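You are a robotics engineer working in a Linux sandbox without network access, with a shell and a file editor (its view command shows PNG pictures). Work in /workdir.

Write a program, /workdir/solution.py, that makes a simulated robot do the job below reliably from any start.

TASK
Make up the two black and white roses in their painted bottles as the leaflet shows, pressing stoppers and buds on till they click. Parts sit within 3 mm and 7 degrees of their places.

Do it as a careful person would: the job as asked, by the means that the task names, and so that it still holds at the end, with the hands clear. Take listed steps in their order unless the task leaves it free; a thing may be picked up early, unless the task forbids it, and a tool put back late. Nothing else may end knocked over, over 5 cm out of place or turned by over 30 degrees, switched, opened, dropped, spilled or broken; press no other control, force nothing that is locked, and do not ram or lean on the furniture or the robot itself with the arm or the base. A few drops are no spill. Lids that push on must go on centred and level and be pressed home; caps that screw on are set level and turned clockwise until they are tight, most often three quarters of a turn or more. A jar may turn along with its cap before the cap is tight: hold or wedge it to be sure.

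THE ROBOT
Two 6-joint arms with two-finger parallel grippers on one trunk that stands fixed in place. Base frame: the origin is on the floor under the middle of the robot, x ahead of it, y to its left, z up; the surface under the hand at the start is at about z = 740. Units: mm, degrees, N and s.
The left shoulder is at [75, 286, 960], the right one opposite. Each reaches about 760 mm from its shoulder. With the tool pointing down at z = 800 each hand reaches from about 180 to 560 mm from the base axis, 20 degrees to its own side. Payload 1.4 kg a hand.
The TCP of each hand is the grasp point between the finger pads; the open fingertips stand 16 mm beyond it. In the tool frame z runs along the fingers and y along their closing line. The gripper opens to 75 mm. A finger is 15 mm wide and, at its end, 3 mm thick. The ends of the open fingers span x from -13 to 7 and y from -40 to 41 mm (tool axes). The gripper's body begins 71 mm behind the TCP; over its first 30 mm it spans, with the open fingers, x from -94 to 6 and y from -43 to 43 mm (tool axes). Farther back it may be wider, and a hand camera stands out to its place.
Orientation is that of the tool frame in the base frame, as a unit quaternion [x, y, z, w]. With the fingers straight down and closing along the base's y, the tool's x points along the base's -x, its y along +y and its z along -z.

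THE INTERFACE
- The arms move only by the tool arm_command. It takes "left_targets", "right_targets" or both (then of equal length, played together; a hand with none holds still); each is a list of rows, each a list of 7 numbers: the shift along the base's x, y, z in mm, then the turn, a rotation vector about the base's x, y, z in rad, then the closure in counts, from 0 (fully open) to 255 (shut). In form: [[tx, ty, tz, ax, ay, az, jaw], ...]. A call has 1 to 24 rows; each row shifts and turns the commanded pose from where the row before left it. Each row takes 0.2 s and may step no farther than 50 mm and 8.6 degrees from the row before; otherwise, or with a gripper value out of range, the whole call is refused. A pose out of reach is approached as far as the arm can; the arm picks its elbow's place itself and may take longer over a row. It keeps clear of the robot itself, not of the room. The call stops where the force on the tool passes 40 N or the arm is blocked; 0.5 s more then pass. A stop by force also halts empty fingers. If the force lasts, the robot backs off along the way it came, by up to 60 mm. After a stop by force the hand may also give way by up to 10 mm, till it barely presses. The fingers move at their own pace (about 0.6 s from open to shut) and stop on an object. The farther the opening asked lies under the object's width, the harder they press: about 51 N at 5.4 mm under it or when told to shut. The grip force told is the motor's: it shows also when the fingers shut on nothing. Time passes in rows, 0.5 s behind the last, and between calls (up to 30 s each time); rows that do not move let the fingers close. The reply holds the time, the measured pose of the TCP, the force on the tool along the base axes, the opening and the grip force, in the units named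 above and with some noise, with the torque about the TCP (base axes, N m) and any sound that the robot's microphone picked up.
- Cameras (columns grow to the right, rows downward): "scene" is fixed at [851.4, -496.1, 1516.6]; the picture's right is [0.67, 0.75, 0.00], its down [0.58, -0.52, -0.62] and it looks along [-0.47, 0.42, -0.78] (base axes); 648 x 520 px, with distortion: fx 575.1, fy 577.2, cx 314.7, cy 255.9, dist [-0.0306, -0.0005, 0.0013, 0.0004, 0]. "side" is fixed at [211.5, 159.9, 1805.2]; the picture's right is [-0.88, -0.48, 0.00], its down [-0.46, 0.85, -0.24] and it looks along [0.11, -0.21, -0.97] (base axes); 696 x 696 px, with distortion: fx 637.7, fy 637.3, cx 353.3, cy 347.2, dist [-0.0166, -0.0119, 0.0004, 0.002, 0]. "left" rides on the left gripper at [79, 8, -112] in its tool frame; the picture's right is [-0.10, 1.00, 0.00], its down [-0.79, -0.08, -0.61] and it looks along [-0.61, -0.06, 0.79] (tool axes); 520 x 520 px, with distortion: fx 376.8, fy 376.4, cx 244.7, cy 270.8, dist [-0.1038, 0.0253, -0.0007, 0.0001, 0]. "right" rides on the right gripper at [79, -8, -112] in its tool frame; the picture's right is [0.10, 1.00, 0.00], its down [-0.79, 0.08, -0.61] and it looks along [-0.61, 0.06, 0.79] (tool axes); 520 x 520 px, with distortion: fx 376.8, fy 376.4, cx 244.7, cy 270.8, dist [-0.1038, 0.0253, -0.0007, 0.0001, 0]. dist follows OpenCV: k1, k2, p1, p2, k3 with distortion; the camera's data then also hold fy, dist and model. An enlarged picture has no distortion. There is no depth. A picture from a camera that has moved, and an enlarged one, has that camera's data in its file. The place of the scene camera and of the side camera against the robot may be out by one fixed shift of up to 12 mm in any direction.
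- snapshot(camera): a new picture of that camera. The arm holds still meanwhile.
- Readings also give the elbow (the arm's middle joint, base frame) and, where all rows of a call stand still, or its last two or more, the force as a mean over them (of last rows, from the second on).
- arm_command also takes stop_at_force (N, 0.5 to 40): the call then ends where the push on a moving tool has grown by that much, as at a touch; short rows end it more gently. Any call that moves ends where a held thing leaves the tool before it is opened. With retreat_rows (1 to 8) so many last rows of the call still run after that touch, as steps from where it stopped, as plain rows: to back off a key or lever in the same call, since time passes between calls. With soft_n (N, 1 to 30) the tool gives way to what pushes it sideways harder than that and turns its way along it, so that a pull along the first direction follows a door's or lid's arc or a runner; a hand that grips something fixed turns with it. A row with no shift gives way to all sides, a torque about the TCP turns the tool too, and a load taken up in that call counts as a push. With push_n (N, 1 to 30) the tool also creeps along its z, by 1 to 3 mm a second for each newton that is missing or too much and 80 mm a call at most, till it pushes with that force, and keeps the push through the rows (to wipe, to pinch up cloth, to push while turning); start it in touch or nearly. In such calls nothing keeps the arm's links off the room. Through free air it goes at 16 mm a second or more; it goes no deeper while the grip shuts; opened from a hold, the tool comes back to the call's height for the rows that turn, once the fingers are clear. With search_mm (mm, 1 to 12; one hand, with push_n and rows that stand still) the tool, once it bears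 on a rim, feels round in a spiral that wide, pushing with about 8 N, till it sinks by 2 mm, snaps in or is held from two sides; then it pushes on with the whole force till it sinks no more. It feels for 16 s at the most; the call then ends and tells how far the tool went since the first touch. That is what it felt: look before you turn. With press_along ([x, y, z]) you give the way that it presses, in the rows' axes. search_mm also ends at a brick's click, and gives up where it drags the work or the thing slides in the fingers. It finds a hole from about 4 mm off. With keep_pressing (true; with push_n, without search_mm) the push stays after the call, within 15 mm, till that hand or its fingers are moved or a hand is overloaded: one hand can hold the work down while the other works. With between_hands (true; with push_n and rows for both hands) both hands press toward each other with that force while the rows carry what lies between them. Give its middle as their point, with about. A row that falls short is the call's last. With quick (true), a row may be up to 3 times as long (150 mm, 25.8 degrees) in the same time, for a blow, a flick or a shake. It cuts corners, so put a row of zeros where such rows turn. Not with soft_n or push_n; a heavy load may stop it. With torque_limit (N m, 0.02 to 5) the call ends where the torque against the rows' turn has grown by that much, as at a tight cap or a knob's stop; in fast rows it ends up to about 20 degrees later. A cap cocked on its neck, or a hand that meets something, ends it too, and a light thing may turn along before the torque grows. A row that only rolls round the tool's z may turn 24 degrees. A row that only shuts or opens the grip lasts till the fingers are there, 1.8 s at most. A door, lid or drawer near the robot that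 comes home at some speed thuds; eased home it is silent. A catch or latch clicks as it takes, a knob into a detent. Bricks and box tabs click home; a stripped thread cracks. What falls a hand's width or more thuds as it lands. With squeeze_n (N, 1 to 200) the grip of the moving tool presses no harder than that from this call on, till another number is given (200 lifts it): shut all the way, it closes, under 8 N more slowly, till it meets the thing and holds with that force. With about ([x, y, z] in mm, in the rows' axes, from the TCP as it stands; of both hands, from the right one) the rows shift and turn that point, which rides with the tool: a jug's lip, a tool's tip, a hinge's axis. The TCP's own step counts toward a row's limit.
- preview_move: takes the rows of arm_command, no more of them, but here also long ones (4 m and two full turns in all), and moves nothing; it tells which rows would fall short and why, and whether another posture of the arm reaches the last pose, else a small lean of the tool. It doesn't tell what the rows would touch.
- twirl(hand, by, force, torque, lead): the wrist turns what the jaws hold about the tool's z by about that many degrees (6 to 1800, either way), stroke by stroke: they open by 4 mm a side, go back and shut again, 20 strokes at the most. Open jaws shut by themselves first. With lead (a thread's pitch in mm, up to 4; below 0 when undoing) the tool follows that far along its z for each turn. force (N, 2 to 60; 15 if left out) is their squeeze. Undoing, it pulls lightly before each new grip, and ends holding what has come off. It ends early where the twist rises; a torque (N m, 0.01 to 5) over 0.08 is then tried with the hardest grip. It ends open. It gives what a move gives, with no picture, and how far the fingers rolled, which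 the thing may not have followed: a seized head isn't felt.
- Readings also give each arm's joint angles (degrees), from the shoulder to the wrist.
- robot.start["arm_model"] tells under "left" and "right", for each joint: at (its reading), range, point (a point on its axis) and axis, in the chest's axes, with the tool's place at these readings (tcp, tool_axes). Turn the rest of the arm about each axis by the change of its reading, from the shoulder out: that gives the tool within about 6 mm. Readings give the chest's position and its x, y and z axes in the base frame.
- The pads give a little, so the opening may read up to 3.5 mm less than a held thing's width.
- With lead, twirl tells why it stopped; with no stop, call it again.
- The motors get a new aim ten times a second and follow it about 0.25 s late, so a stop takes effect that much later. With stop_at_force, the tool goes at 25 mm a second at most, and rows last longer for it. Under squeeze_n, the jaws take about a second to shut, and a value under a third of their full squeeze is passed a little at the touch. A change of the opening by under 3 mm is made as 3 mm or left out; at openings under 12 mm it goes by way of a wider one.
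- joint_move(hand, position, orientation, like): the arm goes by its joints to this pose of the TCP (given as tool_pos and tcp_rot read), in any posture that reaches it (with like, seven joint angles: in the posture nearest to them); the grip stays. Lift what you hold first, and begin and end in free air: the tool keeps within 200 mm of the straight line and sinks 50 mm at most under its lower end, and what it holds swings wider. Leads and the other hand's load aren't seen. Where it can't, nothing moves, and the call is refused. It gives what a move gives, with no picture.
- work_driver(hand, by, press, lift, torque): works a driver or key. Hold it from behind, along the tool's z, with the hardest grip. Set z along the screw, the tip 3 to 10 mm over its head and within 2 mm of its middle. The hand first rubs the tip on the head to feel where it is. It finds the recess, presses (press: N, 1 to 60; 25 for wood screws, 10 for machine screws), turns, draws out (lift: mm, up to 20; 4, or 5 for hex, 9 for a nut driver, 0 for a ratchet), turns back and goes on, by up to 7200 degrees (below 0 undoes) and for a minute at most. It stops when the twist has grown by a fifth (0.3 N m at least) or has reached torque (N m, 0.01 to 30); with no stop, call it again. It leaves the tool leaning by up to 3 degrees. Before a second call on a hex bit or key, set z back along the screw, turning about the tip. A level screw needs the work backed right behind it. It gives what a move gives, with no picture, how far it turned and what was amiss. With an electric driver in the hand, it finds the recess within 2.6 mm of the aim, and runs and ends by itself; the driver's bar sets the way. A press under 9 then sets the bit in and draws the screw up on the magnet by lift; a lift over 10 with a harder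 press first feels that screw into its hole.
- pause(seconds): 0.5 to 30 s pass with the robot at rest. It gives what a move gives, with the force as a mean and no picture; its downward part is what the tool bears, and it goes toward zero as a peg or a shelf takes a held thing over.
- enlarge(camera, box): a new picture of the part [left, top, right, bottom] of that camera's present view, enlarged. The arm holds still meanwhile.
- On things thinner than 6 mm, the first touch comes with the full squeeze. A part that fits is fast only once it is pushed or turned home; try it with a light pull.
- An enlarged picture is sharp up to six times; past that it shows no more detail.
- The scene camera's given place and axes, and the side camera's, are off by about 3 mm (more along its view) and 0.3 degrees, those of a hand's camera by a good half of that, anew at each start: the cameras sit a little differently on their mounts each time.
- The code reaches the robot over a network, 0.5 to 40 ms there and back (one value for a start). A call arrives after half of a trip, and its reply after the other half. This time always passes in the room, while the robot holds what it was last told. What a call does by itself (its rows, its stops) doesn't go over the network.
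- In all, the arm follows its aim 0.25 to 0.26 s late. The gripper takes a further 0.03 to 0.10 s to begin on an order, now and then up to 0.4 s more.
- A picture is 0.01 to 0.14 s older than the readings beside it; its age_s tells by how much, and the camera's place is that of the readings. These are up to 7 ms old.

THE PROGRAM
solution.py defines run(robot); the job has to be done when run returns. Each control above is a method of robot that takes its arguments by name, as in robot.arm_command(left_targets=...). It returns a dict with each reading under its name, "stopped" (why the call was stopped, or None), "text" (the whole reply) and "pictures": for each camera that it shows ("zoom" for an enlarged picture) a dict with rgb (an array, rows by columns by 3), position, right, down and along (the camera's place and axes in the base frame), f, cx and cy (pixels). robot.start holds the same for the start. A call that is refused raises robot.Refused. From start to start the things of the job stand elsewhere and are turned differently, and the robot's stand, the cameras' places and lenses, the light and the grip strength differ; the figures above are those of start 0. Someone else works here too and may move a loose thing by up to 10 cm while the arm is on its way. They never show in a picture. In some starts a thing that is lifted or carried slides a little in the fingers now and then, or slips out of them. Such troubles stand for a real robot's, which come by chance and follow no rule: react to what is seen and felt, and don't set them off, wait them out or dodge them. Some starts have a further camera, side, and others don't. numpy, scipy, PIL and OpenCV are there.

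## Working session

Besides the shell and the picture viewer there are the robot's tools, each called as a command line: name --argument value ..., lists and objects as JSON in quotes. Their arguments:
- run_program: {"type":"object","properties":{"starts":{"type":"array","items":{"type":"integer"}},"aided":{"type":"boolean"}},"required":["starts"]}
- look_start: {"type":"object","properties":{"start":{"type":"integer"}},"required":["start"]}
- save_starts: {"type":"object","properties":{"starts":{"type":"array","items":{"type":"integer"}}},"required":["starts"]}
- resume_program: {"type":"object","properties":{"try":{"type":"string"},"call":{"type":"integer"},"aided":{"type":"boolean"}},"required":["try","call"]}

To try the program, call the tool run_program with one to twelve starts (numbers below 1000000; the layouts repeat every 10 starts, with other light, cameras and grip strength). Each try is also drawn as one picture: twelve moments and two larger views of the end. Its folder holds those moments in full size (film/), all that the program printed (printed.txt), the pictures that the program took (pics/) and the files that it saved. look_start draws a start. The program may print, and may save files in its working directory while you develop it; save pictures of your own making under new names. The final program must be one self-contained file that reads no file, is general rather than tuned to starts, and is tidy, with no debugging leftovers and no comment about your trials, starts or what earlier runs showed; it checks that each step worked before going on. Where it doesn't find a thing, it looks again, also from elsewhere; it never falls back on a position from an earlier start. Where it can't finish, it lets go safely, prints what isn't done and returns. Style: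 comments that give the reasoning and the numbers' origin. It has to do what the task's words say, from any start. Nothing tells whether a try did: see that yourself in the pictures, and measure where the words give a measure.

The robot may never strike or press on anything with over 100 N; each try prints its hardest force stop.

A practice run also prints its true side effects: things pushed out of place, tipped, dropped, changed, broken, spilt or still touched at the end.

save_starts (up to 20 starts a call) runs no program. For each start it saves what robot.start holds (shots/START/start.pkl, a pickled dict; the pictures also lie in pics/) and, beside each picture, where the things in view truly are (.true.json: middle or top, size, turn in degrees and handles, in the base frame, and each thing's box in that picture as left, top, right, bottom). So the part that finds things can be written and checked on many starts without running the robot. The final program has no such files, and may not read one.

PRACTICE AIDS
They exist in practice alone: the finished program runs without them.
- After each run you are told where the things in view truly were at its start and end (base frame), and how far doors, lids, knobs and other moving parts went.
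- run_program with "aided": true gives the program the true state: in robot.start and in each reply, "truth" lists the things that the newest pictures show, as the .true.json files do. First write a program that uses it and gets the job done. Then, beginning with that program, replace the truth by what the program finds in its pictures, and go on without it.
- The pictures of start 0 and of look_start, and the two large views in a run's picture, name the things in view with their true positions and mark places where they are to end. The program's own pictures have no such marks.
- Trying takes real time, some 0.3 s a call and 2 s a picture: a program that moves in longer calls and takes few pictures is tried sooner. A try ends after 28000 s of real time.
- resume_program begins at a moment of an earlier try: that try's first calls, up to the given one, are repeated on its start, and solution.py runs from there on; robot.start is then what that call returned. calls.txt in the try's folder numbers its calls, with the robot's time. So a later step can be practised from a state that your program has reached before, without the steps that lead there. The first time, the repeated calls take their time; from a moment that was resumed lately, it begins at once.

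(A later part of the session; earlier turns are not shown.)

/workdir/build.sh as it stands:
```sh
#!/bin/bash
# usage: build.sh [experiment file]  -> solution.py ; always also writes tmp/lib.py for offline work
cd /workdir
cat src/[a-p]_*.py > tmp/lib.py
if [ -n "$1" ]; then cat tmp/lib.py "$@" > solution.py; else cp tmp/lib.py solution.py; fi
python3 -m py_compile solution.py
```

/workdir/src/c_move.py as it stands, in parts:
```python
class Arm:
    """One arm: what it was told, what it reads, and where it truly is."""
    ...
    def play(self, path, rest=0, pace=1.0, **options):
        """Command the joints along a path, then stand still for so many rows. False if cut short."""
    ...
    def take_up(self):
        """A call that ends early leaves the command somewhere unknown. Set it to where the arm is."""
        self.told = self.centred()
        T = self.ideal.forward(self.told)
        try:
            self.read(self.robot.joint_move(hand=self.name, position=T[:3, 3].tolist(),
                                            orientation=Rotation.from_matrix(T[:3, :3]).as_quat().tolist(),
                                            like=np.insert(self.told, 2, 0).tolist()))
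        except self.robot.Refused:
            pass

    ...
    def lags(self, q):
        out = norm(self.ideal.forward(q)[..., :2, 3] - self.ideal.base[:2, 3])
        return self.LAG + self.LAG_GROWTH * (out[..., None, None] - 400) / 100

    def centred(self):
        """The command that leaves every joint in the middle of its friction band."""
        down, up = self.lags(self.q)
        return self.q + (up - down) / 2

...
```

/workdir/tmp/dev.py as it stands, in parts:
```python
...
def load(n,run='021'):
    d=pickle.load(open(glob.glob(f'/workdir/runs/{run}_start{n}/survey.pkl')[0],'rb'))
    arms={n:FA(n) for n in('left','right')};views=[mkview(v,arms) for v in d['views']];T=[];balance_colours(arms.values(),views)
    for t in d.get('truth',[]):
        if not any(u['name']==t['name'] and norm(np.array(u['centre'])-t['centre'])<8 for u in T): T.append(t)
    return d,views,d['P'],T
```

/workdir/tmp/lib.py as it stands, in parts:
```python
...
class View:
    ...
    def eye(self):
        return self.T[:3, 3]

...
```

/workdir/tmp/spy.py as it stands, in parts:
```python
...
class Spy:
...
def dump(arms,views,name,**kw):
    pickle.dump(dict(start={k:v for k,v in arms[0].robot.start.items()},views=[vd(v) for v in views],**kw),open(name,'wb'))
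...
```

View /workdir/tmp/a1.png

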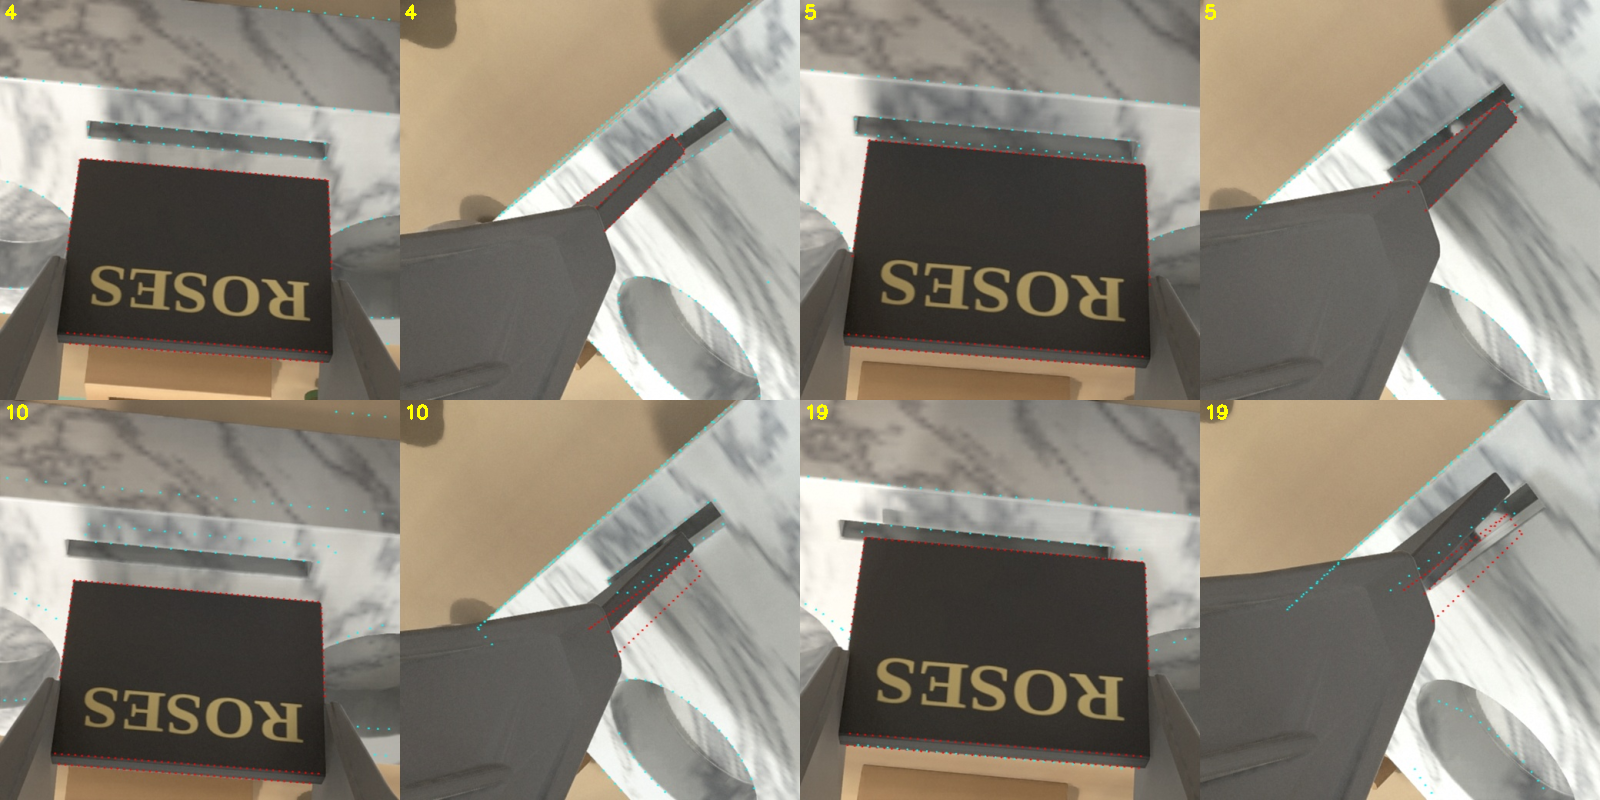

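View /workdir/tmp/a2.png

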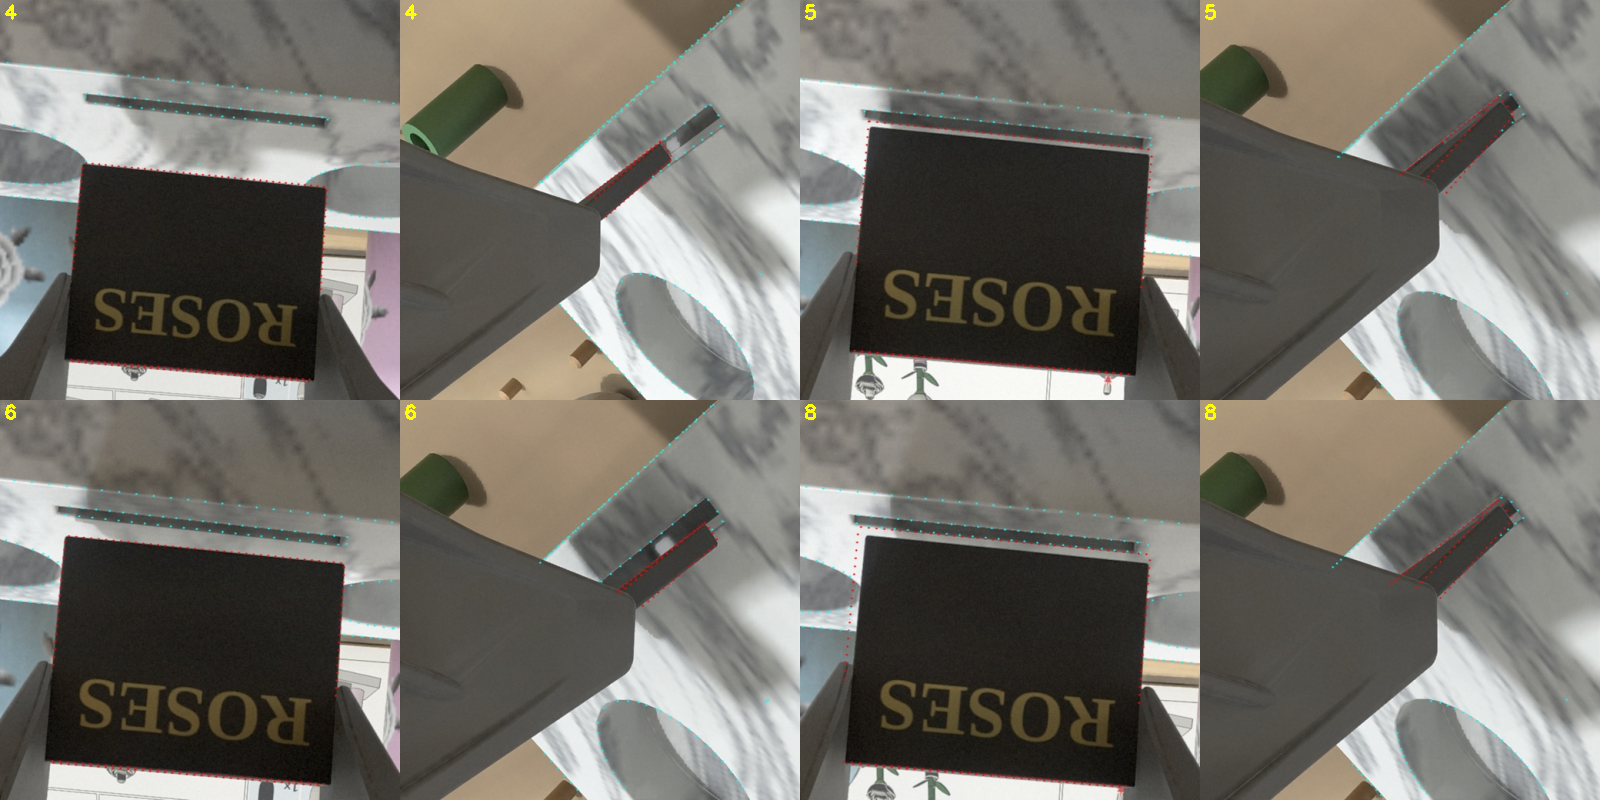

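View /workdir/tmp/a.png

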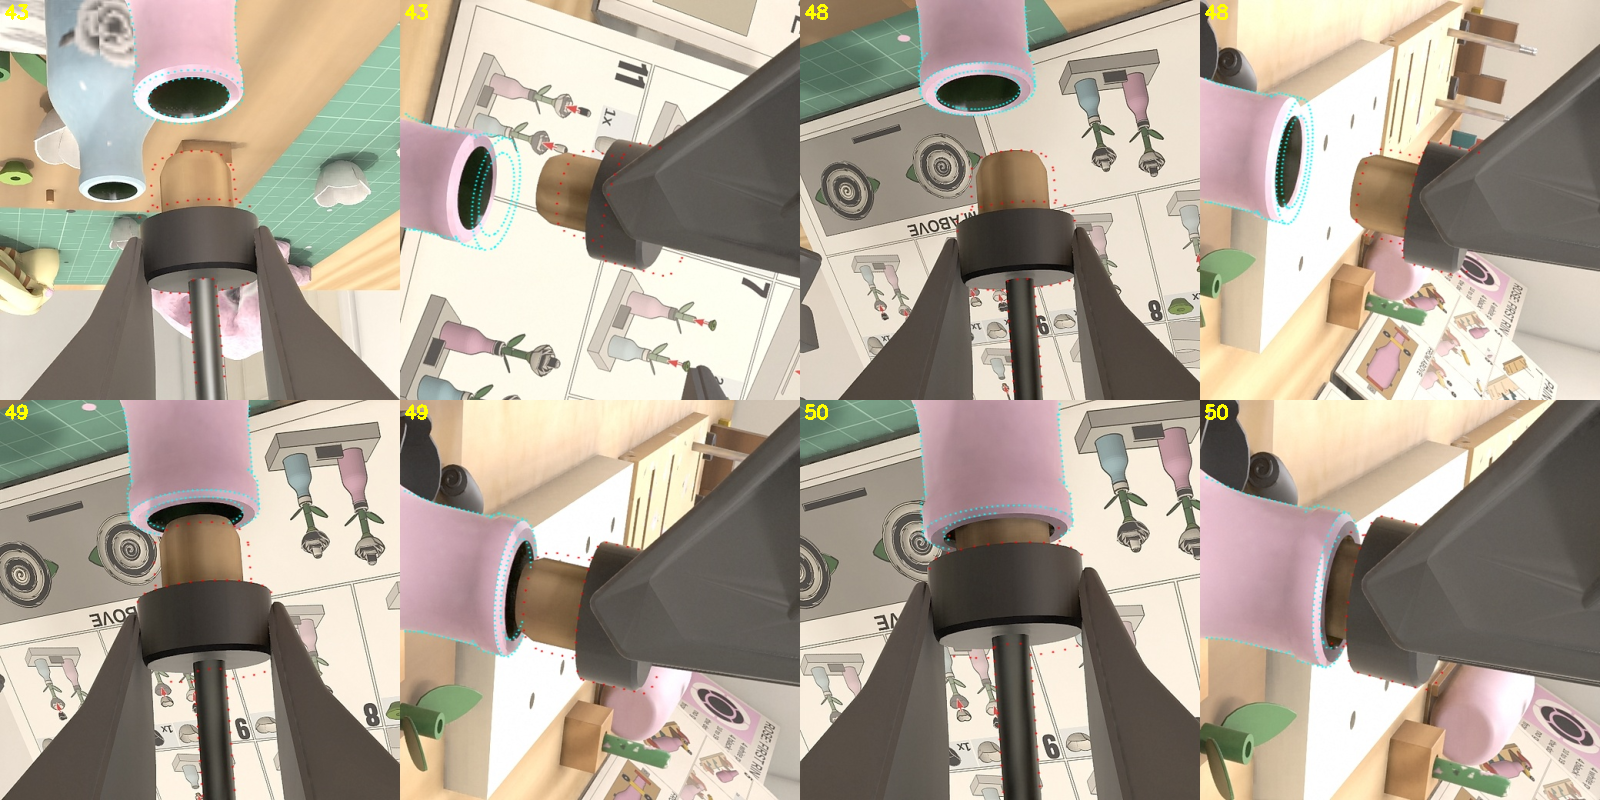

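```bash
cd /workdir && cat src/b_arm.py && sed -n 1,143p src/f_calib.py
```

```text
# --------------------------------------------------------------------------------------
# The arms.  Joint vectors hold the six real joints as they are read: base, shoulder,
# elbow, wrist pitch, wrist swing, roll.
# --------------------------------------------------------------------------------------

OPEN = 75.0                                 # the widest opening of the fingers
REAL_JOINTS = [0, 1, 3, 4, 5, 6]            # the third of the seven that are told is rigid
FLIP = np.diag([-1.0, 1.0, -1.0])           # the tool's axes when it points straight down


class Chain:
    """Forward and inverse kinematics of one arm. The lengths are those of arm_model."""

    LINKS = np.array([264.0, 252.24, 74.0])     # upper arm, forearm, wrist
    KINK = 13.76                                # the forearm's chord rises 60 mm in 245 mm
    SHOULDER = 20.0                             # ahead of the base joint's axis
    TCP = np.array([-44.0, 0.0, -166.3])        # from where swing and roll axes cross

    def __init__(self, side, base=np.zeros(6), links=np.zeros(3)):
        self.side = side
        self.base = nudged(pose(p=[60, 300 * side, 960]), base)
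        self.links = self.LINKS + links

    def frames(self, q):
        """The tool's pose, and for each joint a point on its axis and that axis."""
        q = np.moveaxis(np.asarray(q, float), -1, 0)
        yaw = self.base[:3, :3] @ about(Z, -self.side * q[0])
        shoulder = self.base[:3, 3] + self.SHOULDER * yaw[..., 0]
        elbow = shoulder + self.links[0] * (yaw @ about(Y, q[1]))[..., 2]
        wrist = elbow + self.links[1] * (yaw @ about(Y, q[1] + q[2] - 90 - self.KINK))[..., 0]
        pitch = yaw @ about(Y, q[1] + q[2] + q[3] - 180)
        cross = wrist - self.links[2] * pitch[..., 2]
        R = pitch @ about(X, self.side * (q[4] - 90)) @ about(Z, self.side * q[5])
        points = [self.base[:3, 3] + 0 * shoulder, shoulder, elbow, wrist, cross, cross]
        axes = [-self.side * yaw[..., 2], yaw[..., 1], yaw[..., 1], yaw[..., 1],
                self.side * pitch[..., 0], self.side * R[..., 2]]
        return pose(R @ FLIP, cross + R @ self.TCP), np.stack(points, -2), np.stack(axes, -2)

    def forward(self, q):
        return self.frames(q)[0]

    def jacobian(self, q, point=None):
        """Shift of a point on the tool (the TCP if none) and turn, per degree of each joint."""
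        T, points, axes = self.frames(q)
        point = T[:3, 3] if point is None else point
        return np.vstack([np.radians(np.cross(axes, point - points)).T, axes.T])

    def inverse(self, T):
        """Joints for tool poses, elbow up; NaN where the pose is too far away."""
        T = inv(self.base) @ T
        R = T[..., :3, :3] @ FLIP
        cross = T[..., :3, 3] - R @ self.TCP
        yaw = np.degrees(np.arctan2(cross[..., 1], cross[..., 0]))
        M = about(Z, -yaw) @ R
        pitch = np.arctan2(M[..., 0, 2], M[..., 2, 2])
        upper, fore, wrist = self.links
        out = norm(cross[..., :2]) - self.SHOULDER + wrist * np.sin(pitch)
        up = cross[..., 2] + wrist * np.cos(pitch)
        with np.errstate(invalid="ignore"):
            bend = np.arccos((out ** 2 + up ** 2 - upper ** 2 - fore ** 2) / (2 * upper * fore))
        lean = np.degrees(np.arctan2(out, up) - np.arctan2(fore * np.sin(bend), upper + fore * np.cos(bend)))
        elbow = np.degrees(bend) + self.KINK
        return np.stack([-self.side * yaw, lean, elbow, np.degrees(pitch) + 180 - lean - elbow,
                         90 - self.side * np.degrees(np.arcsin(np.clip(M[..., 1, 2], -1, 1))),
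                         self.side * np.degrees(np.arctan2(M[..., 1, 0], M[..., 1, 1]))], -1)


class Errors:
    """How the true arm differs from what its motors read. Each entry: usual value, spread."""

    PRIOR = {
        "zero": ([0] * 6, [1, 1, 1.5, 3, 3, 3]),                      # joint zeros, degrees
        "base": ([0] * 6, [7, 7, 4, 0.4, 0.6, 0.4]),                  # mm and degrees
        "links": ([0] * 3, [1.5] * 3),                                # mm
        "mount": ([0] * 6, [2, 2, 2, 0.25, 0.25, 0.25]),              # the camera on the hand
        "sag": ([0, 0.11, -0.15, 0.8, 0.9, 0], [1e-3, 0.06, 0.08, 0.25, 0.5, 1e-3]),  # degrees per N m
        "gain": ([0, -0.55, 0, 0, 0, 0], [0.15, 0.3, 0.25, 0.3, 0.2, 0.05]),       # degrees per radian
        "play": ([0.17, 0.06, 0.04, 0.04, 0.07, 0.07], [0.03] * 6),   # half the backlash, degrees
    }
    MEAN, SPREAD = (np.concatenate(column).astype(float) for column in zip(*PRIOR.values()))
    MIDDLE = np.array([25, 20, 90, 60, 90, 0])
    MASSES = [1.5, 1.0, 0.45, 0.4, 0.8]         # kg, estimates for the links from the upper arm out

    def __init__(self, side, mount, values=MEAN):
        ends = np.cumsum([len(mean) for mean, _ in self.PRIOR.values()])
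        self.zero, base, links, shift, self.sag, self.gain, self.play = np.split(values, ends[:-1])
        self.values, self.chain, self.mount = values, Chain(side, base, links), nudged(mount, shift)

    def bend(self, q, slack):
        """True minus read joint angles. slack tells to which side the backlash is taken up."""
        T, points, axes = self.chain.frames(q)
        middles = [(points[..., i, :] + points[..., i + 1, :]) / 2 for i in (1, 2, 3, 4)]
        middles.append(carry(T, [-35, 0, -100]))
        torque = np.zeros(np.shape(q))
        for i, (middle, mass) in enumerate(zip(middles, self.MASSES)):
            lever = (middle[..., None, :] - points[..., :i + 2, :]) / 1000
            torque[..., :i + 2] += (np.cross(lever, -9.81 * mass * Z) * axes[..., :i + 2, :]).sum(-1)
        return self.zero + self.sag * torque + self.gain * np.radians(q - self.MIDDLE) - self.play * slack

    def tool(self, q, slack=0):
        return self.chain.forward(q + self.bend(q, slack))

    def joints(self, T, slack=0):
        """The readings at which the tool truly has the pose T."""
        true = self.chain.inverse(T)
        safe = np.nan_to_num(true)
        return true - self.bend(safe - self.bend(safe, slack), slack)


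# --------------------------------------------------------------------------------------
# Calibration. The hands truly lie millimetres and degrees from where they are read, but the
# difference is a smooth function of the joints (see Errors). It is found by following
# features of the bench through the hands' pictures.
# --------------------------------------------------------------------------------------

BASE_TOP = 777.0


def feature_tracks(views):
    """Features seen in three views or more, as arrays of view, track and pixel."""
    sift = cv2.SIFT_create(700, contrastThreshold=0.012, enable_precise_upscale=True)
    found = []
    for view in views:
        keys, codes = sift.detectAndCompute(cv2.cvtColor(view.rgb, cv2.COLOR_RGB2GRAY), view.clear)
        pixels = np.array([key.pt for key in keys]).reshape(-1, 2)
        spots = view.on_plane(pixels, 760)
        keep = (spots[:, 0] > 230) & (spots[:, 0] < 1000) & (np.abs(spots[:, 1]) < 700)
        codes = np.zeros((0, 128), np.float32) if codes is None else codes[keep]
        found.append((pixels[keep], np.sqrt(codes / codes.sum(1, keepdims=True)), spots[keep, :2]))
    parent = {}

    def root(node):
        while parent.setdefault(node, node) != node:
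            node = parent[node]
        return node

    for i, j in itertools.combinations(range(len(views)), 2):
        (pa, ca, sa), (pb, cb, sb) = found[i], found[j]
        if min(len(pa), len(pb)) < 14:
            continue
        # Uncalibrated, the two rays of one feature meet the bench some centimetres apart.
        apart = (sa ** 2).sum(1)[:, None] + (sb ** 2).sum(1) - 2 * sa @ sb.T
        like = np.where(apart < 130 ** 2, ca @ cb.T, 0)
        best, (second, first) = like.argmax(1), np.partition(like, -2, axis=1)[:, -2:].T
        good = (1 - first < 0.55 * (1 - second)) & (first > 0.87) & (like.argmax(0)[best] == np.arange(len(pa)))
        pairs = np.flatnonzero(good)
        if len(pairs) >= 14:
            _, agree = cv2.findFundamentalMat(pa[pairs], pb[best[pairs]], cv2.FM_RANSAC, 1.0, 0.99, 500)
            if agree is not None and agree.sum() >= 12:
                for a in pairs[agree.ravel() > 0]:
                    parent[root((i, a))] = root((j, best[a]))
    tracks = {}
    for node in list(parent):
        tracks.setdefault(root(node), []).append(node)
    tracks = [t for t in tracks.values() if len(t) >= 3 and len({v for v, _ in t}) == len(t)]
    if len(tracks) < 100:
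        raise Trouble("too few features of the bench to calibrate the arms")
    rows = [(v, k, *found[v][0][n]) for k, track in enumerate(tracks) for v, n in track]
    rows = np.array(rows)
    return rows[:, 0].astype(int), rows[:, 1].astype(int), rows[:, 2:]


def flat_patch(points, slope, tolerance, within):
    """The biggest set of points on one plane of about that slope (degrees); its mask and normal."""
    rng = np.random.default_rng(0)
    a, b, c = points[rng.integers(len(points), size=(3, 1500))]
    normals = unit(np.cross(b - a, c - a))
    normals *= np.where(normals[:, 2:] < 0, -1, 1)
    on = np.abs(normals @ points.T - (normals * a).sum(1)[:, None]) < tolerance
    on &= (np.abs(angle(normals, Z) - slope) < within)[:, None] & (norm(normals) > 0.5)[:, None]
    on = on[on.sum(1).argmax()]
    if on.sum() < 12:
        return on, None
    normal = np.linalg.svd(points[on] - points[on].mean(0), full_matrices=False)[2][2]
    return on, normal * np.sign(normal[2])


def adjust(arms, views, tracks):
    """Bundle adjustment of the cameras' poses, tied to the arms' models. Returns the features' places."""
    which, track, pixels = tracks
    count, size = len(views), len(Errors.MEAN)
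    T = np.array([view.T for view in views])
    K = np.array([view.K for view in views])[which]
    spots = np.array([views[v].on_plane(p, 765) for v, p in zip(which, pixels)])
    points = np.array([np.median(spots[track == k], 0) for k in range(track.max() + 1)])
    unmodelled = np.array([0.35] * 3 + [0.06] * 3)      # what the model leaves over: mm, degrees
    marble = np.zeros(len(points), bool)
    for step in range(32):
        offset = points[track] - T[which, :3, 3]
        seen = np.einsum("nij,nkj,nk->ni", K, T[which, :3, :3], offset)
        depth = np.maximum(seen[:, 2:], 30)
        misfit = seen[:, :2] / depth - pixels
        by_point = (K[:, :2] - (seen[:, :2] / depth)[..., None] * Z) @ np.swapaxes(T[which, :3, :3], 1, 2)
        by_point /= depth[..., None]
        by_camera = np.concatenate([-by_point, np.radians(np.cross(by_point, offset[:, None]))], 2)
        # Wrong matches fade out as the scale of the robust weight shrinks to the pixel noise.
        weight = 1 / (1 + (misfit ** 2).sum(1) / max(0.6, 30 * 0.7 ** step) ** 2) / 0.5 ** 2
        by_both = np.concatenate([by_camera, by_point], 2)
        blocks = np.einsum("n,nki,nkj->nij", weight, by_both, by_both)
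        pulls = np.einsum("n,nki,nk->ni", weight, by_both, misfit)
        own, pull = np.zeros((count, 6, 6)), np.zeros((count, 6))
        firm, drag = np.tile(1e-4 * np.eye(3), (len(points), 1, 1)), np.zeros((len(points), 3))
        link = np.zeros((len(points), count, 6, 3))
        np.add.at(own, which, blocks[:, :6, :6])
        np.add.at(pull, which, pulls[:, :6])
        np.add.at(firm, track, blocks[:, 6:, 6:])
        np.add.at(drag, track, pulls[:, 6:])
        if step in (16, 22):
            # The arms alone do not tell what is level. The veined top of the base does.
            near = (np.abs(points - [420, 0, BASE_TOP]) < [110, 170, 12]).all(1)
            marble[near] = flat_patch(points[near], 0, 0.6, 4)[0]
        firm[marble, 2, 2] += 1 / 0.4 ** 2
        drag[marble, 2] += (points[marble, 2] - BASE_TOP) / 0.4 ** 2
        link[track, which] = blocks[:, :6, 6:]
        link, soft = link.reshape(len(points), -1, 3), np.linalg.inv(firm)
        H, g = np.zeros((6 * count + 2 * size,) * 2), np.zeros(6 * count + 2 * size)
        H[:6 * count, :6 * count] = block_diag(*own) - np.tensordot(link @ soft, link, ([0, 2], [0, 2]))
        g[:6 * count] = pull.ravel() - np.einsum("pij,pj->i", link @ soft, drag)
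        for n, arm in enumerate(arms):
            mine = [i for i, view in enumerate(views) if view.arm is arm]
            q, slack = (np.array([getattr(views[i], name) for i in mine]) for name in ("q", "slack"))
            trials = arm.errors.values + np.vstack([np.zeros(size), 0.01 * np.eye(size)])
            models = [Errors(arm.side, arm.given_mount, values) for values in trials]
            gaps = np.array([step_to(m.tool(q, slack) @ m.mount, T[mine]) / unmodelled for m in models])
            rows = np.zeros((6 * len(mine) + size, len(g)))
            columns = 6 * count + n * size + np.arange(size)
            rows[:-size, columns] = (gaps[1:] - gaps[0]).reshape(size, -1).T / 0.01
            rows[np.arange(6 * len(mine)), (6 * np.array(mine)[:, None] + np.arange(6)).ravel()] = \
                np.tile(1 / unmodelled, len(mine))
            rows[-size:, columns] = np.diag(1 / Errors.SPREAD)
            H += rows.T @ rows
            g += rows.T @ np.r_[gaps[0].ravel(), (arm.errors.values - Errors.MEAN) / Errors.SPREAD]
        change = -np.linalg.solve(H, g)
        T = nudged(T, change[:6 * count].reshape(-1, 6))
        points -= np.einsum("pij,pj->pi", soft, drag + change[:6 * count] @ link)
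        for arm, part in zip(arms, change[6 * count:].reshape(2, size)):
            arm.errors = Errors(arm.side, arm.given_mount, arm.errors.values + part)
    for view, placed in zip(views, T):
        view.screens = [solid.at(placed @ inv(view.T)) for solid in view.screens]
        view.T = placed
    sound = np.bincount(track[norm(misfit) < 1], minlength=len(points)) >= 3
    return points[sound & (np.trace(soft, axis1=1, axis2=2) < 3.0 ** 2)]



def balance_colours(arms, views):
    """Each hand's camera always sees its own grey gripper, which serves as a grey card."""
    for arm in arms:
        greys = [view.rgb[cv2.erode(view.cover(view.screens), np.ones((15, 15), np.uint8)) > 0].mean(0)
                 for view in views if view.arm is arm]
        arm.balance = GRIPPER_GREY / np.median(greys, 0)
```

```bash
cd /workdir && cat > tmp/e12.py <<'EOF'
def run(robot):
    robot=SPY[0]=Spy(robot)
    arm=Arm(robot,'right');out=[]
    band=arm.lags(arm.q).mean(0)
    def shot(j,tag):
        p=robot.enlarge(camera='right',box=[170,60,330,220])['pictures']['zoom']
        out.append(dict(j=j,tag=tag,told=arm.told.copy(),q=arm.q.copy(),g=cv2.cvtColor(p['rgb'],cv2.COLOR_RGB2GRAY),cam={k:v for k,v in p.items() if k!='rgb'}))
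    for j in (0,1,2,3,4,5):
        e=np.eye(6)[j];c=arm.told.copy()
        for a in [3,3.5,2.7,2,1.3,.6,0,-1,-3,-2.3,-1.6,-.9,-.2,.5]:
            arm.play([c+e*a*band[j]],2);shot(j,'step')
        for s in (1,1,1,-1,-1,-1):
            m=arm.told.copy();m[j]=arm.centred()[j]
            arm.play([m+e*s*1.8*(band[j]+.15),m+e*s*.15],2);shot(j,'pulse')
    pickle.dump(out,open('play.pkl','wb'))
EOF
./build.sh tmp/spy.py tmp/e12.py
```

```text
(no output)
```

run_program --starts '[44,46]' --aided true

```text
start 44: the program ran to its end; ended at 150 s after 240 calls; force stops 0; side effects: none; picture: runs/024_start44/film.png
truly, at the start (base frame, mm): bud bottle middle [500.0, 270.0, 806.0], turned 3.0 degrees; leaf sprig middle [564.0, 5.0, 763.0], turned -6.0 degrees; stem sleeve middle [550.0, -209.0, 763.0], turned -80.0 degrees; calyx middle [440.0, 134.0, 754.0], turned -172.0 degrees; large petal cup middle [311.0, -154.0, 762.0], turned -21.0 degrees; medium petal cup middle [312.0, 57.0, 762.0], turned -65.0 degrees; small petal cup middle [510.0, -158.0, 761.0], turned -19.0 degrees; bud bottle middle [497.0, -222.0, 796.0], turned -150.0 degrees; leaf sprig middle [540.0, -407.0, 763.0], turned -151.0 degrees; stem sleeve middle [343.0, -46.0, 763.0], turned 129.0 degrees; calyx middle [458.0, -284.0, 754.0], turned 117.0 degrees; large petal cup middle [405.0, 214.0, 762.0], turned 87.0 degrees; medium petal cup middle [389.0, -214.0, 762.0], turned -114.0 degrees; small petal cup middle [298.0, 281.0, 761.0], turned 58.0 degrees; name plate middle [545.0, -55.0, 772.0], turned -90.0 degrees; stopper stem middle [525.0, 185.0, 809.0], turned -90.0 degrees
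truly, at the end (base frame, mm): bud bottle middle [500.0, 270.0, 806.0], turned 3.0 degrees; leaf sprig middle [564.0, 5.0, 763.0], turned -6.0 degrees; stem sleeve middle [550.0, -209.0, 763.0], turned -80.0 degrees; calyx middle [440.0, 134.0, 754.0], turned -172.0 degrees; large petal cup middle [311.0, -154.0, 762.0], turned -21.0 degrees; medium petal cup middle [312.0, 57.0, 762.0], turned -65.0 degrees; small petal cup middle [510.0, -158.0, 761.0], turned -19.0 degrees; bud bottle middle [497.0, -222.0, 796.0], turned -150.0 degrees; leaf sprig middle [540.0, -407.0, 763.0], turned -151.0 degrees; stem sleeve middle [343.0, -46.0, 763.0], turned 129.0 degrees; calyx middle [458.0, -284.0, 754.0], turned 117.0 degrees; large petal cup middle [405.0, 214.0, 762.0], turned 87.0 degrees; medium petal cup middle [389.0, -214.0, 762.0], turned -114.0 degrees; small petal cup middle [298.0, 281.0, 761.0], turned 58.0 degrees; name plate middle [545.0, -55.0, 772.0], turned -90.0 degrees; stopper stem middle [525.0, 185.0, 809.0], turned -90.0 degrees

start 46: the program ran to its end; ended at 151 s after 240 calls; force stops 0; side effects: none; picture: runs/024_start46/film.png
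truly, at the start (base frame, mm): bud bottle middle [518.0, 114.0, 806.0], turned 82.0 degrees; leaf sprig middle [573.0, 282.0, 763.0], turned -83.0 degrees; stem sleeve middle [364.0, -334.0, 763.0], turned 148.0 degrees; calyx middle [370.0, 119.0, 754.0], turned 60.0 degrees; large petal cup middle [440.0, -195.0, 762.0], turned 143.0 degrees; medium petal cup middle [460.0, 238.0, 762.0], turned -129.0 degrees; small petal cup middle [501.0, -407.0, 752.0], turned 24.0 degrees; bud bottle middle [566.0, -122.0, 796.0], turned 117.0 degrees; leaf sprig middle [392.0, -133.0, 763.0], turned -2.0 degrees; stem sleeve middle [473.0, 184.0, 763.0], turned -25.0 degrees; calyx middle [404.0, -281.0, 754.0], turned 30.0 degrees; large petal cup middle [295.0, 219.0, 762.0], turned 73.0 degrees; medium petal cup middle [643.0, -270.0, 753.0], turned -178.0 degrees; small petal cup middle [273.0, 85.0, 753.0], turned 143.0 degrees; name plate middle [545.0, -5.0, 772.0], turned -90.0 degrees; stopper stem middle [525.0, 235.0, 809.0], turned -90.0 degrees
truly, at the end (base frame, mm): bud bottle middle [518.0, 114.0, 806.0], turned 82.0 degrees; leaf sprig middle [573.0, 282.0, 763.0], turned -83.0 degrees; stem sleeve middle [364.0, -334.0, 763.0], turned 148.0 degrees; calyx middle [370.0, 119.0, 754.0], turned 60.0 degrees; large petal cup middle [440.0, -195.0, 762.0], turned 143.0 degrees; medium petal cup middle [460.0, 238.0, 762.0], turned -129.0 degrees; small petal cup middle [501.0, -407.0, 752.0], turned 24.0 degrees; bud bottle middle [566.0, -122.0, 796.0], turned 117.0 degrees; leaf sprig middle [392.0, -133.0, 763.0], turned -2.0 degrees; stem sleeve middle [473.0, 184.0, 763.0], turned -25.0 degrees; calyx middle [404.0, -281.0, 754.0], turned 30.0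 degrees; large petal cup middle [295.0, 219.0, 762.0], turned 73.0 degrees; medium petal cup middle [643.0, -270.0, 753.0], turned -178.0 degrees; small petal cup middle [273.0, 85.0, 753.0], turned 143.0 degrees; name plate middle [545.0, -5.0, 772.0], turned -90.0 degrees; stopper stem middle [525.0, 235.0, 809.0], turned -90.0 degrees
```

```bash
cd /workdir && cat > tmp/pl.py <<'EOF'
import pickle,cv2,numpy as np,sys
import matplotlib;matplotlib.use('Agg');import matplotlib.pyplot as plt
from scipy.spatial.transform import Rotation
fig,ax=plt.subplots(2,6,figsize=(20,8))
for r,s in enumerate((44,46)):
    D=pickle.load(open(f'runs/024_start{s}/play.pkl','rb'))
    for j in range(6):
        R=[d for d in D if d['j']==j];ref=R[6]
        sift=cv2.SIFT_create(1500,contrastThreshold=.005);k0,c0=sift.detectAndCompute(ref['g'],None)
        def cam(d):
            c=d['cam'];return np.array([c['right'],c['down'],c['along']]).T,np.array(c['position']),c['f'],c['cx'],c['cy']
        rows=[]
        for d in R:
            W=np.eye(2,3,dtype=np.float32)
            k,c=sift.detectAndCompute(d['g'],None);m=cv2.BFMatcher().knnMatch(c0,c,2);m=[a for a,b in m if a.distance<.75*b.distance]
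            A,_=cv2.estimateAffine2D(np.float32([k0[a.queryIdx].pt for a in m]),np.float32([k[a.trainIdx].pt for a in m]),ransacReprojThreshold=2)
            rows.append((A@[260,260,1]-[260,260],np.degrees(np.arctan2(A[1,0]-A[0,1],A[0,0]+A[1,1])),d['q']-ref['q'],d['told'][j]-d['q'][j]))
        sh=np.array([x[0] for x in rows]);dq=np.array([x[2] for x in rows]);lead=np.array([x[3] for x in rows])
        u=np.linalg.svd(sh-sh.mean(0))[2][0];y=sh@u
        Rm,p,f,cx,cy=cam(ref);ray=Rm@[(260-cx)/f,(260-cy)/f,1];P=p+ray*(752-p[2])/ray[2]
        pr=[]
        for d in R:
            Rm,p,f,cx,cy=cam(d);v=Rm.T@(P-p);pr.append(f*v[:2]/v[2]+[cx,cy])
        pr=(np.array(pr)-260)@u;k=np.polyfit(dq[:,j],pr,1)[0]
        true=y/k
        err=true-pr/k
        a=ax[r,j];a.plot(lead[:14],err[:14],'o-');a.plot(lead[13:],err[13:],'rx-');a.set_title(f'j{j} k={k:.1f}')
        for i in range(len(R)): a.text(lead[i],err[i],str(i))
        if r==0 and j in(0,1,3): print(j,np.round(np.c_[lead,dq[:,j],true,err],2).tolist())
plt.tight_layout();plt.savefig('tmp/a.png',dpi=80)
EOF
python3 tmp/pl.py
```

```text
Traceback (most recent call last):
  File "/workdir/tmp/pl.py", line 2, in <module>
    import matplotlib;matplotlib.use('Agg');import matplotlib.pyplot as plt
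    ^^^^^^^^^^^^^^^^^
ModuleNotFoundError: No module named 'matplotlib'
```

View /workdir/tmp/a.png

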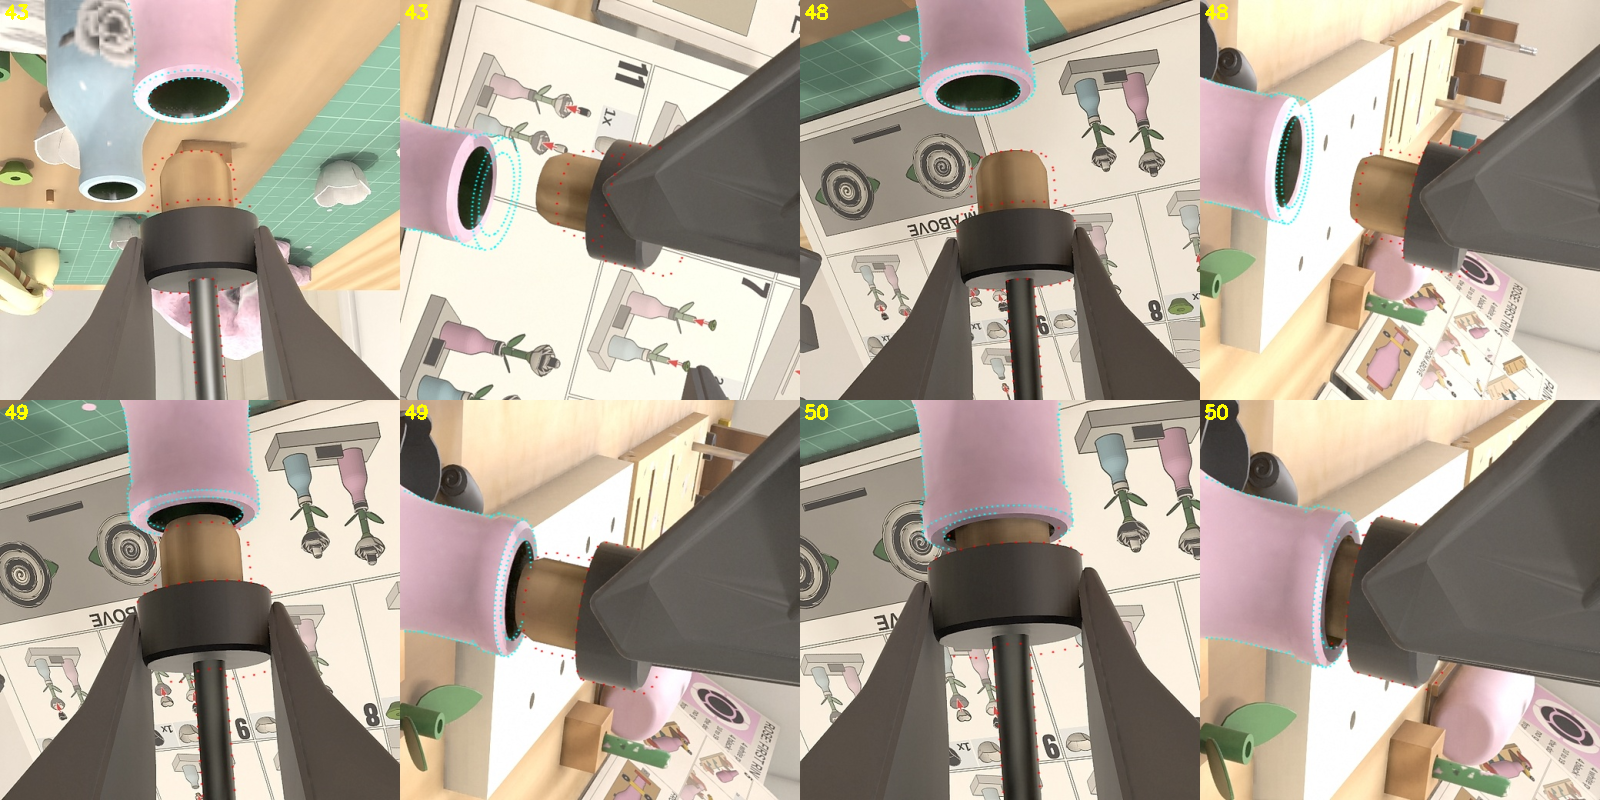

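```bash
cd /workdir && sed -i '/matplotlib/d;/^fig,ax/d;/^plt/d;/a=ax/d;/a.text/d;/if r==0 and j/d' tmp/pl.py && cat >> tmp/pl.py <<'EOF'
        f=lambda v:' '.join('%5.2f'%x for x in v)
        print(s,'j',j,'k=%.1f'%k);print(' lead',f(lead));print(' read',f(dq[:,j]));print(' true',f(true));print(' err ',f(err))
EOF
python3 tmp/pl.py
```

```text
44 j 0 k=-20.7
 lead  0.38  0.28  0.09 -0.01 -0.20 -0.36 -0.30 -0.35 -0.36 -0.15  0.08  0.10  0.25  0.27 -0.07  0.06  0.15  0.12  0.06 -0.05
 read  0.37  0.65  0.56  0.41  0.36  0.27  0.00 -0.30 -0.99 -0.95 -0.94 -0.71 -0.62 -0.39 -0.12  0.02  0.07 -0.16 -0.32 -0.38
 true  0.05  0.33  0.33  0.31  0.32  0.26 -0.00 -0.28 -0.99 -0.99 -0.99 -0.99 -1.00 -0.72 -0.30 -0.17 -0.07 -0.18 -0.44 -0.50
 err  -0.33 -0.35 -0.27 -0.14 -0.03  0.01  0.00  0.04 -0.03 -0.07 -0.11 -0.28 -0.35 -0.37 -0.21 -0.22 -0.16 -0.08 -0.08 -0.11
44 j 1 k=-20.2
 lead  0.95  1.26  0.53 -0.08 -0.68 -1.26 -1.63 -1.13 -0.99 -0.38  0.19  0.68  1.10  1.02 -0.49  0.05  0.03 -0.25 -0.17 -0.26
 read  0.08  0.22  0.24  0.23  0.20  0.16  0.00 -1.38 -3.30 -3.29 -3.24 -3.10 -2.90 -2.20 -1.68 -1.69 -1.69 -1.71 -1.80 -1.81
 true  0.02  0.15  0.20  0.20  0.18  0.16 -0.00 -1.37 -3.17 -3.11 -3.14 -3.09 -2.89 -2.17 -1.65 -1.67 -1.62 -1.67 -1.77 -1.80
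 err  -0.07  0.04  0.06  0.04 -0.04  0.01 -0.00  0.05  0.13  0.22  0.15  0.02  0.14  0.03  0.05  0.07  0.12  0.12  0.10  0.08
44 j 2 k=-34.6
 lead  0.40  0.69  0.09 -0.34 -0.84 -1.14 -0.90 -0.93 -1.25 -0.74 -0.24  0.26  0.73  0.92 -0.38 -0.16  0.09  0.15 -0.23 -0.26
 read  0.88  0.95  0.97  0.90  0.88  0.68  0.00 -0.69 -1.82 -1.82 -1.81 -1.81 -1.77 -1.45 -1.05 -0.86 -0.93 -1.36 -1.40 -1.42
 true  0.81  0.88  0.88  0.88  0.86  0.64 -0.00 -0.69 -1.80 -1.83 -1.84 -1.84 -1.83 -1.53 -1.09 -0.90 -0.91 -1.39 -1.43 -1.46
 err  -0.03 -0.03 -0.05 -0.01  0.00  0.02 -0.00 -0.00  0.07  0.04  0.02  0.00 -0.02 -0.08 -0.01 -0.03 -0.09 -0.01 -0.02  0.00
44 j 3 k=30.4
 lead  0.66  0.43  0.09 -0.30 -0.69 -0.54 -0.74 -0.73 -0.70 -0.28  0.11  0.45  0.63  0.79 -0.05  0.05  0.12 -0.07  0.01 -0.16
 read  0.32  0.83  0.71  0.71  0.69  0.14  0.00 -0.59 -1.77 -1.78 -1.78 -1.71 -1.49 -1.25 -1.07 -0.99 -0.98 -1.09 -1.28 -1.30
 true  0.23  0.67  0.66  0.64  0.62  0.14  0.00 -0.53 -1.68 -1.73 -1.72 -1.75 -1.53 -1.34 -1.14 -1.09 -1.05 -1.14 -1.30 -1.31
 err  -0.22 -0.23 -0.13 -0.10 -0.04 -0.00 -0.00  0.01  0.02  0.00 -0.00 -0.06 -0.12 -0.12 -0.11 -0.09 -0.10 -0.05 -0.04 -0.01
44 j 4 k=-23.3
 lead  0.71  1.02  0.52  0.12 -0.21 -0.56 -0.74 -0.59 -0.52 -0.14  0.22  0.55  0.96  0.69  0.05  0.06  0.12 -0.04  0.00  0.02
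 read  0.38  0.37  0.38  0.36  0.26  0.18  0.00 -0.77 -2.06 -2.01 -1.94 -1.84 -1.82 -1.13 -1.02 -0.92 -0.88 -0.99 -1.13 -1.29
 true  0.20  0.21  0.22  0.23  0.24  0.21 -0.00 -0.77 -2.02 -2.04 -2.03 -2.03 -2.03 -1.35 -1.12 -1.02 -1.01 -1.05 -1.13 -1.27
 err  -0.37 -0.38 -0.29 -0.20 -0.11 -0.06  0.00 -0.08 -0.09 -0.17 -0.25 -0.25 -0.34 -0.28 -0.08 -0.17 -0.18 -0.14 -0.16 -0.16
44 j 5 k=-0.7
 lead  0.70  0.91  0.38  0.08 -0.29 -0.68 -0.55 -0.89 -0.71 -0.31  0.10  0.36  0.76  1.07 -0.18  0.16 -0.01 -0.13 -0.06 -0.09
 read  0.44  0.51  0.59  0.49  0.47  0.47  0.00 -0.22 -1.54 -1.54 -1.55 -1.42 -1.42 -1.34 -1.00 -1.00 -0.82 -0.83 -0.90 -0.94
 true  0.94  0.51  0.70  0.76  0.45  0.14  0.00 -0.19 -1.06 -1.90 -1.87 -1.45 -1.46 -1.09 -0.01  0.07  0.81  0.80  0.36  1.32
 err  -1.95 -1.04 -1.84 -1.90 -1.69 -1.86  0.03 -1.55 -0.40 -1.50 -2.28 -1.86 -1.91  0.24 -1.33 -1.43 -0.78 -0.78 -1.42 -0.56
46 j 0 k=-15.6
 lead  0.38  0.47  0.19  0.03 -0.16 -0.20 -0.37 -0.38 -0.39 -0.16 -0.01  0.08  0.28  0.34  0.07  0.11  0.12  0.07 -0.09 -0.05
 read  0.30  0.38  0.38  0.29  0.24  0.04  0.00 -0.34 -1.03 -1.02 -0.93 -0.77 -0.73 -0.53 -0.41 -0.32 -0.24 -0.41 -0.42 -0.47
 true -0.08 -0.01 -0.01  0.01  0.01  0.00  0.00 -0.37 -1.04 -1.05 -1.06 -1.05 -1.05 -0.86 -0.65 -0.54 -0.51 -0.48 -0.51 -0.56
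 err  -0.33 -0.35 -0.35 -0.27 -0.19 -0.05  0.00 -0.01  0.02 -0.00 -0.11 -0.28 -0.31 -0.28 -0.20 -0.19 -0.26 -0.07 -0.06 -0.05
46 j 1 k=-16.9
 lead  0.97  0.92  0.32 -0.26 -0.79 -1.27 -1.03 -1.00 -0.99 -0.41  0.12  0.64  0.92  0.97 -0.38 -0.11 -0.16 -0.24 -0.23 -0.24
 read  0.36  0.80  0.78  0.80  0.78  0.71  0.00 -0.81 -2.40 -2.43 -2.41 -2.38 -2.11 -1.61 -1.17 -1.01 -0.78 -0.78 -0.79 -0.79
 true  0.27  0.68  0.70  0.68  0.67  0.63 -0.00 -0.77 -2.22 -2.20 -2.22 -2.20 -2.00 -1.52 -1.06 -0.93 -0.72 -0.74 -0.76 -0.77
 err  -0.04 -0.23 -0.09 -0.28 -0.19 -0.01  0.00  0.02  0.17  0.22  0.17  0.07  0.09 -0.02  0.06  0.02  0.02 -0.09 -0.08 -0.09
46 j 2 k=-30.3
 lead  0.57  0.58  0.02 -0.44 -0.95 -0.88 -0.61 -0.75 -0.86 -0.34  0.16  0.64  0.45  0.80 -0.44 -0.05 -0.17 -0.25 -0.14 -0.09
 read  1.00  1.35  1.33  1.28  1.28  0.71  0.00 -0.59 -1.92 -1.94 -1.93 -1.90 -1.21 -1.04 -0.58 -0.50 -0.31 -0.33 -0.46 -0.64
 true  0.84  1.20  1.20  1.19  1.16  0.66 -0.00 -0.59 -1.88 -1.88 -1.87 -1.85 -1.21 -1.06 -0.58 -0.52 -0.34 -0.35 -0.49 -0.65
 err  -0.08 -0.08 -0.13 -0.05 -0.01  0.02  0.00  0.09  0.12  0.14  0.12  0.06  0.03  0.00  0.05  0.01  0.03  0.08  0.06  0.08
46 j 3 k=-28.9
 lead  0.66  0.43  0.04 -0.23 -0.61 -0.46 -0.82 -0.46 -0.80 -0.40 -0.07  0.33  0.43  0.62 -0.11 -0.07  0.03 -0.13 -0.18 -0.11
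 read  0.24  0.76  0.68  0.55  0.53 -0.02  0.00 -0.94 -1.75 -1.75 -1.67 -1.67 -1.37 -1.15 -0.92 -0.73 -0.63 -0.68 -0.68 -0.74
 true  0.09  0.51  0.51  0.50  0.50  0.01 -0.00 -0.85 -1.65 -1.68 -1.68 -1.65 -1.52 -1.32 -1.01 -0.86 -0.72 -0.80 -0.81 -0.89
 err  -0.21 -0.24 -0.19 -0.07 -0.04  0.02 -0.00  0.03  0.07  0.03 -0.05  0.01 -0.14 -0.14 -0.07 -0.10 -0.07 -0.05 -0.06 -0.08
46 j 4 k=-23.5
 lead  0.78  0.76  0.27 -0.06 -0.48 -0.80 -0.79 -0.66 -0.68 -0.26  0.08  0.47  0.80  0.91  0.06  0.09  0.05 -0.03 -0.07 -0.10
 read  0.26  0.59  0.59  0.49  0.48  0.38  0.00 -0.74 -1.95 -1.94 -1.85 -1.81 -1.72 -1.40 -1.30 -1.23 -1.12 -1.23 -1.30 -1.34
 true  0.01  0.34  0.35  0.35  0.35  0.34 -0.00 -0.77 -1.95 -1.96 -1.98 -2.00 -2.01 -1.63 -1.42 -1.42 -1.32 -1.32 -1.40 -1.45
 err  -0.21 -0.25 -0.18 -0.10 -0.02  0.06  0.00 -0.02  0.03  0.02 -0.09 -0.16 -0.21 -0.21 -0.08 -0.08 -0.06 -0.08 -0.07 -0.05
46 j 5 k=0.3
 lead  0.54  0.43 -0.01 -0.31 -0.71 -0.61 -0.45 -0.62 -0.66 -0.25  0.15  0.47  0.75  0.50 -0.10 -0.07 -0.13 -0.04 -0.04 -0.09
 read  0.71  1.11  1.09  1.00  1.00  0.50  0.00 -0.39 -1.48 -1.49 -1.50 -1.42 -1.31 -0.67 -0.41 -0.17  0.12  0.03 -0.07 -0.12
 true  0.02  1.05  0.76  0.92  1.48  0.83  0.00  0.47 -1.84 -1.45 -1.25 -0.58  0.65  2.26  3.00  3.38  4.38  4.68  5.03  4.54
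 err   4.25 -2.88  1.52 -0.69 -0.35  5.62  0.22  3.70  1.44  0.04  3.42 -2.05  3.13  2.89  0.57  1.79  1.99  4.83  4.45  2.87
```

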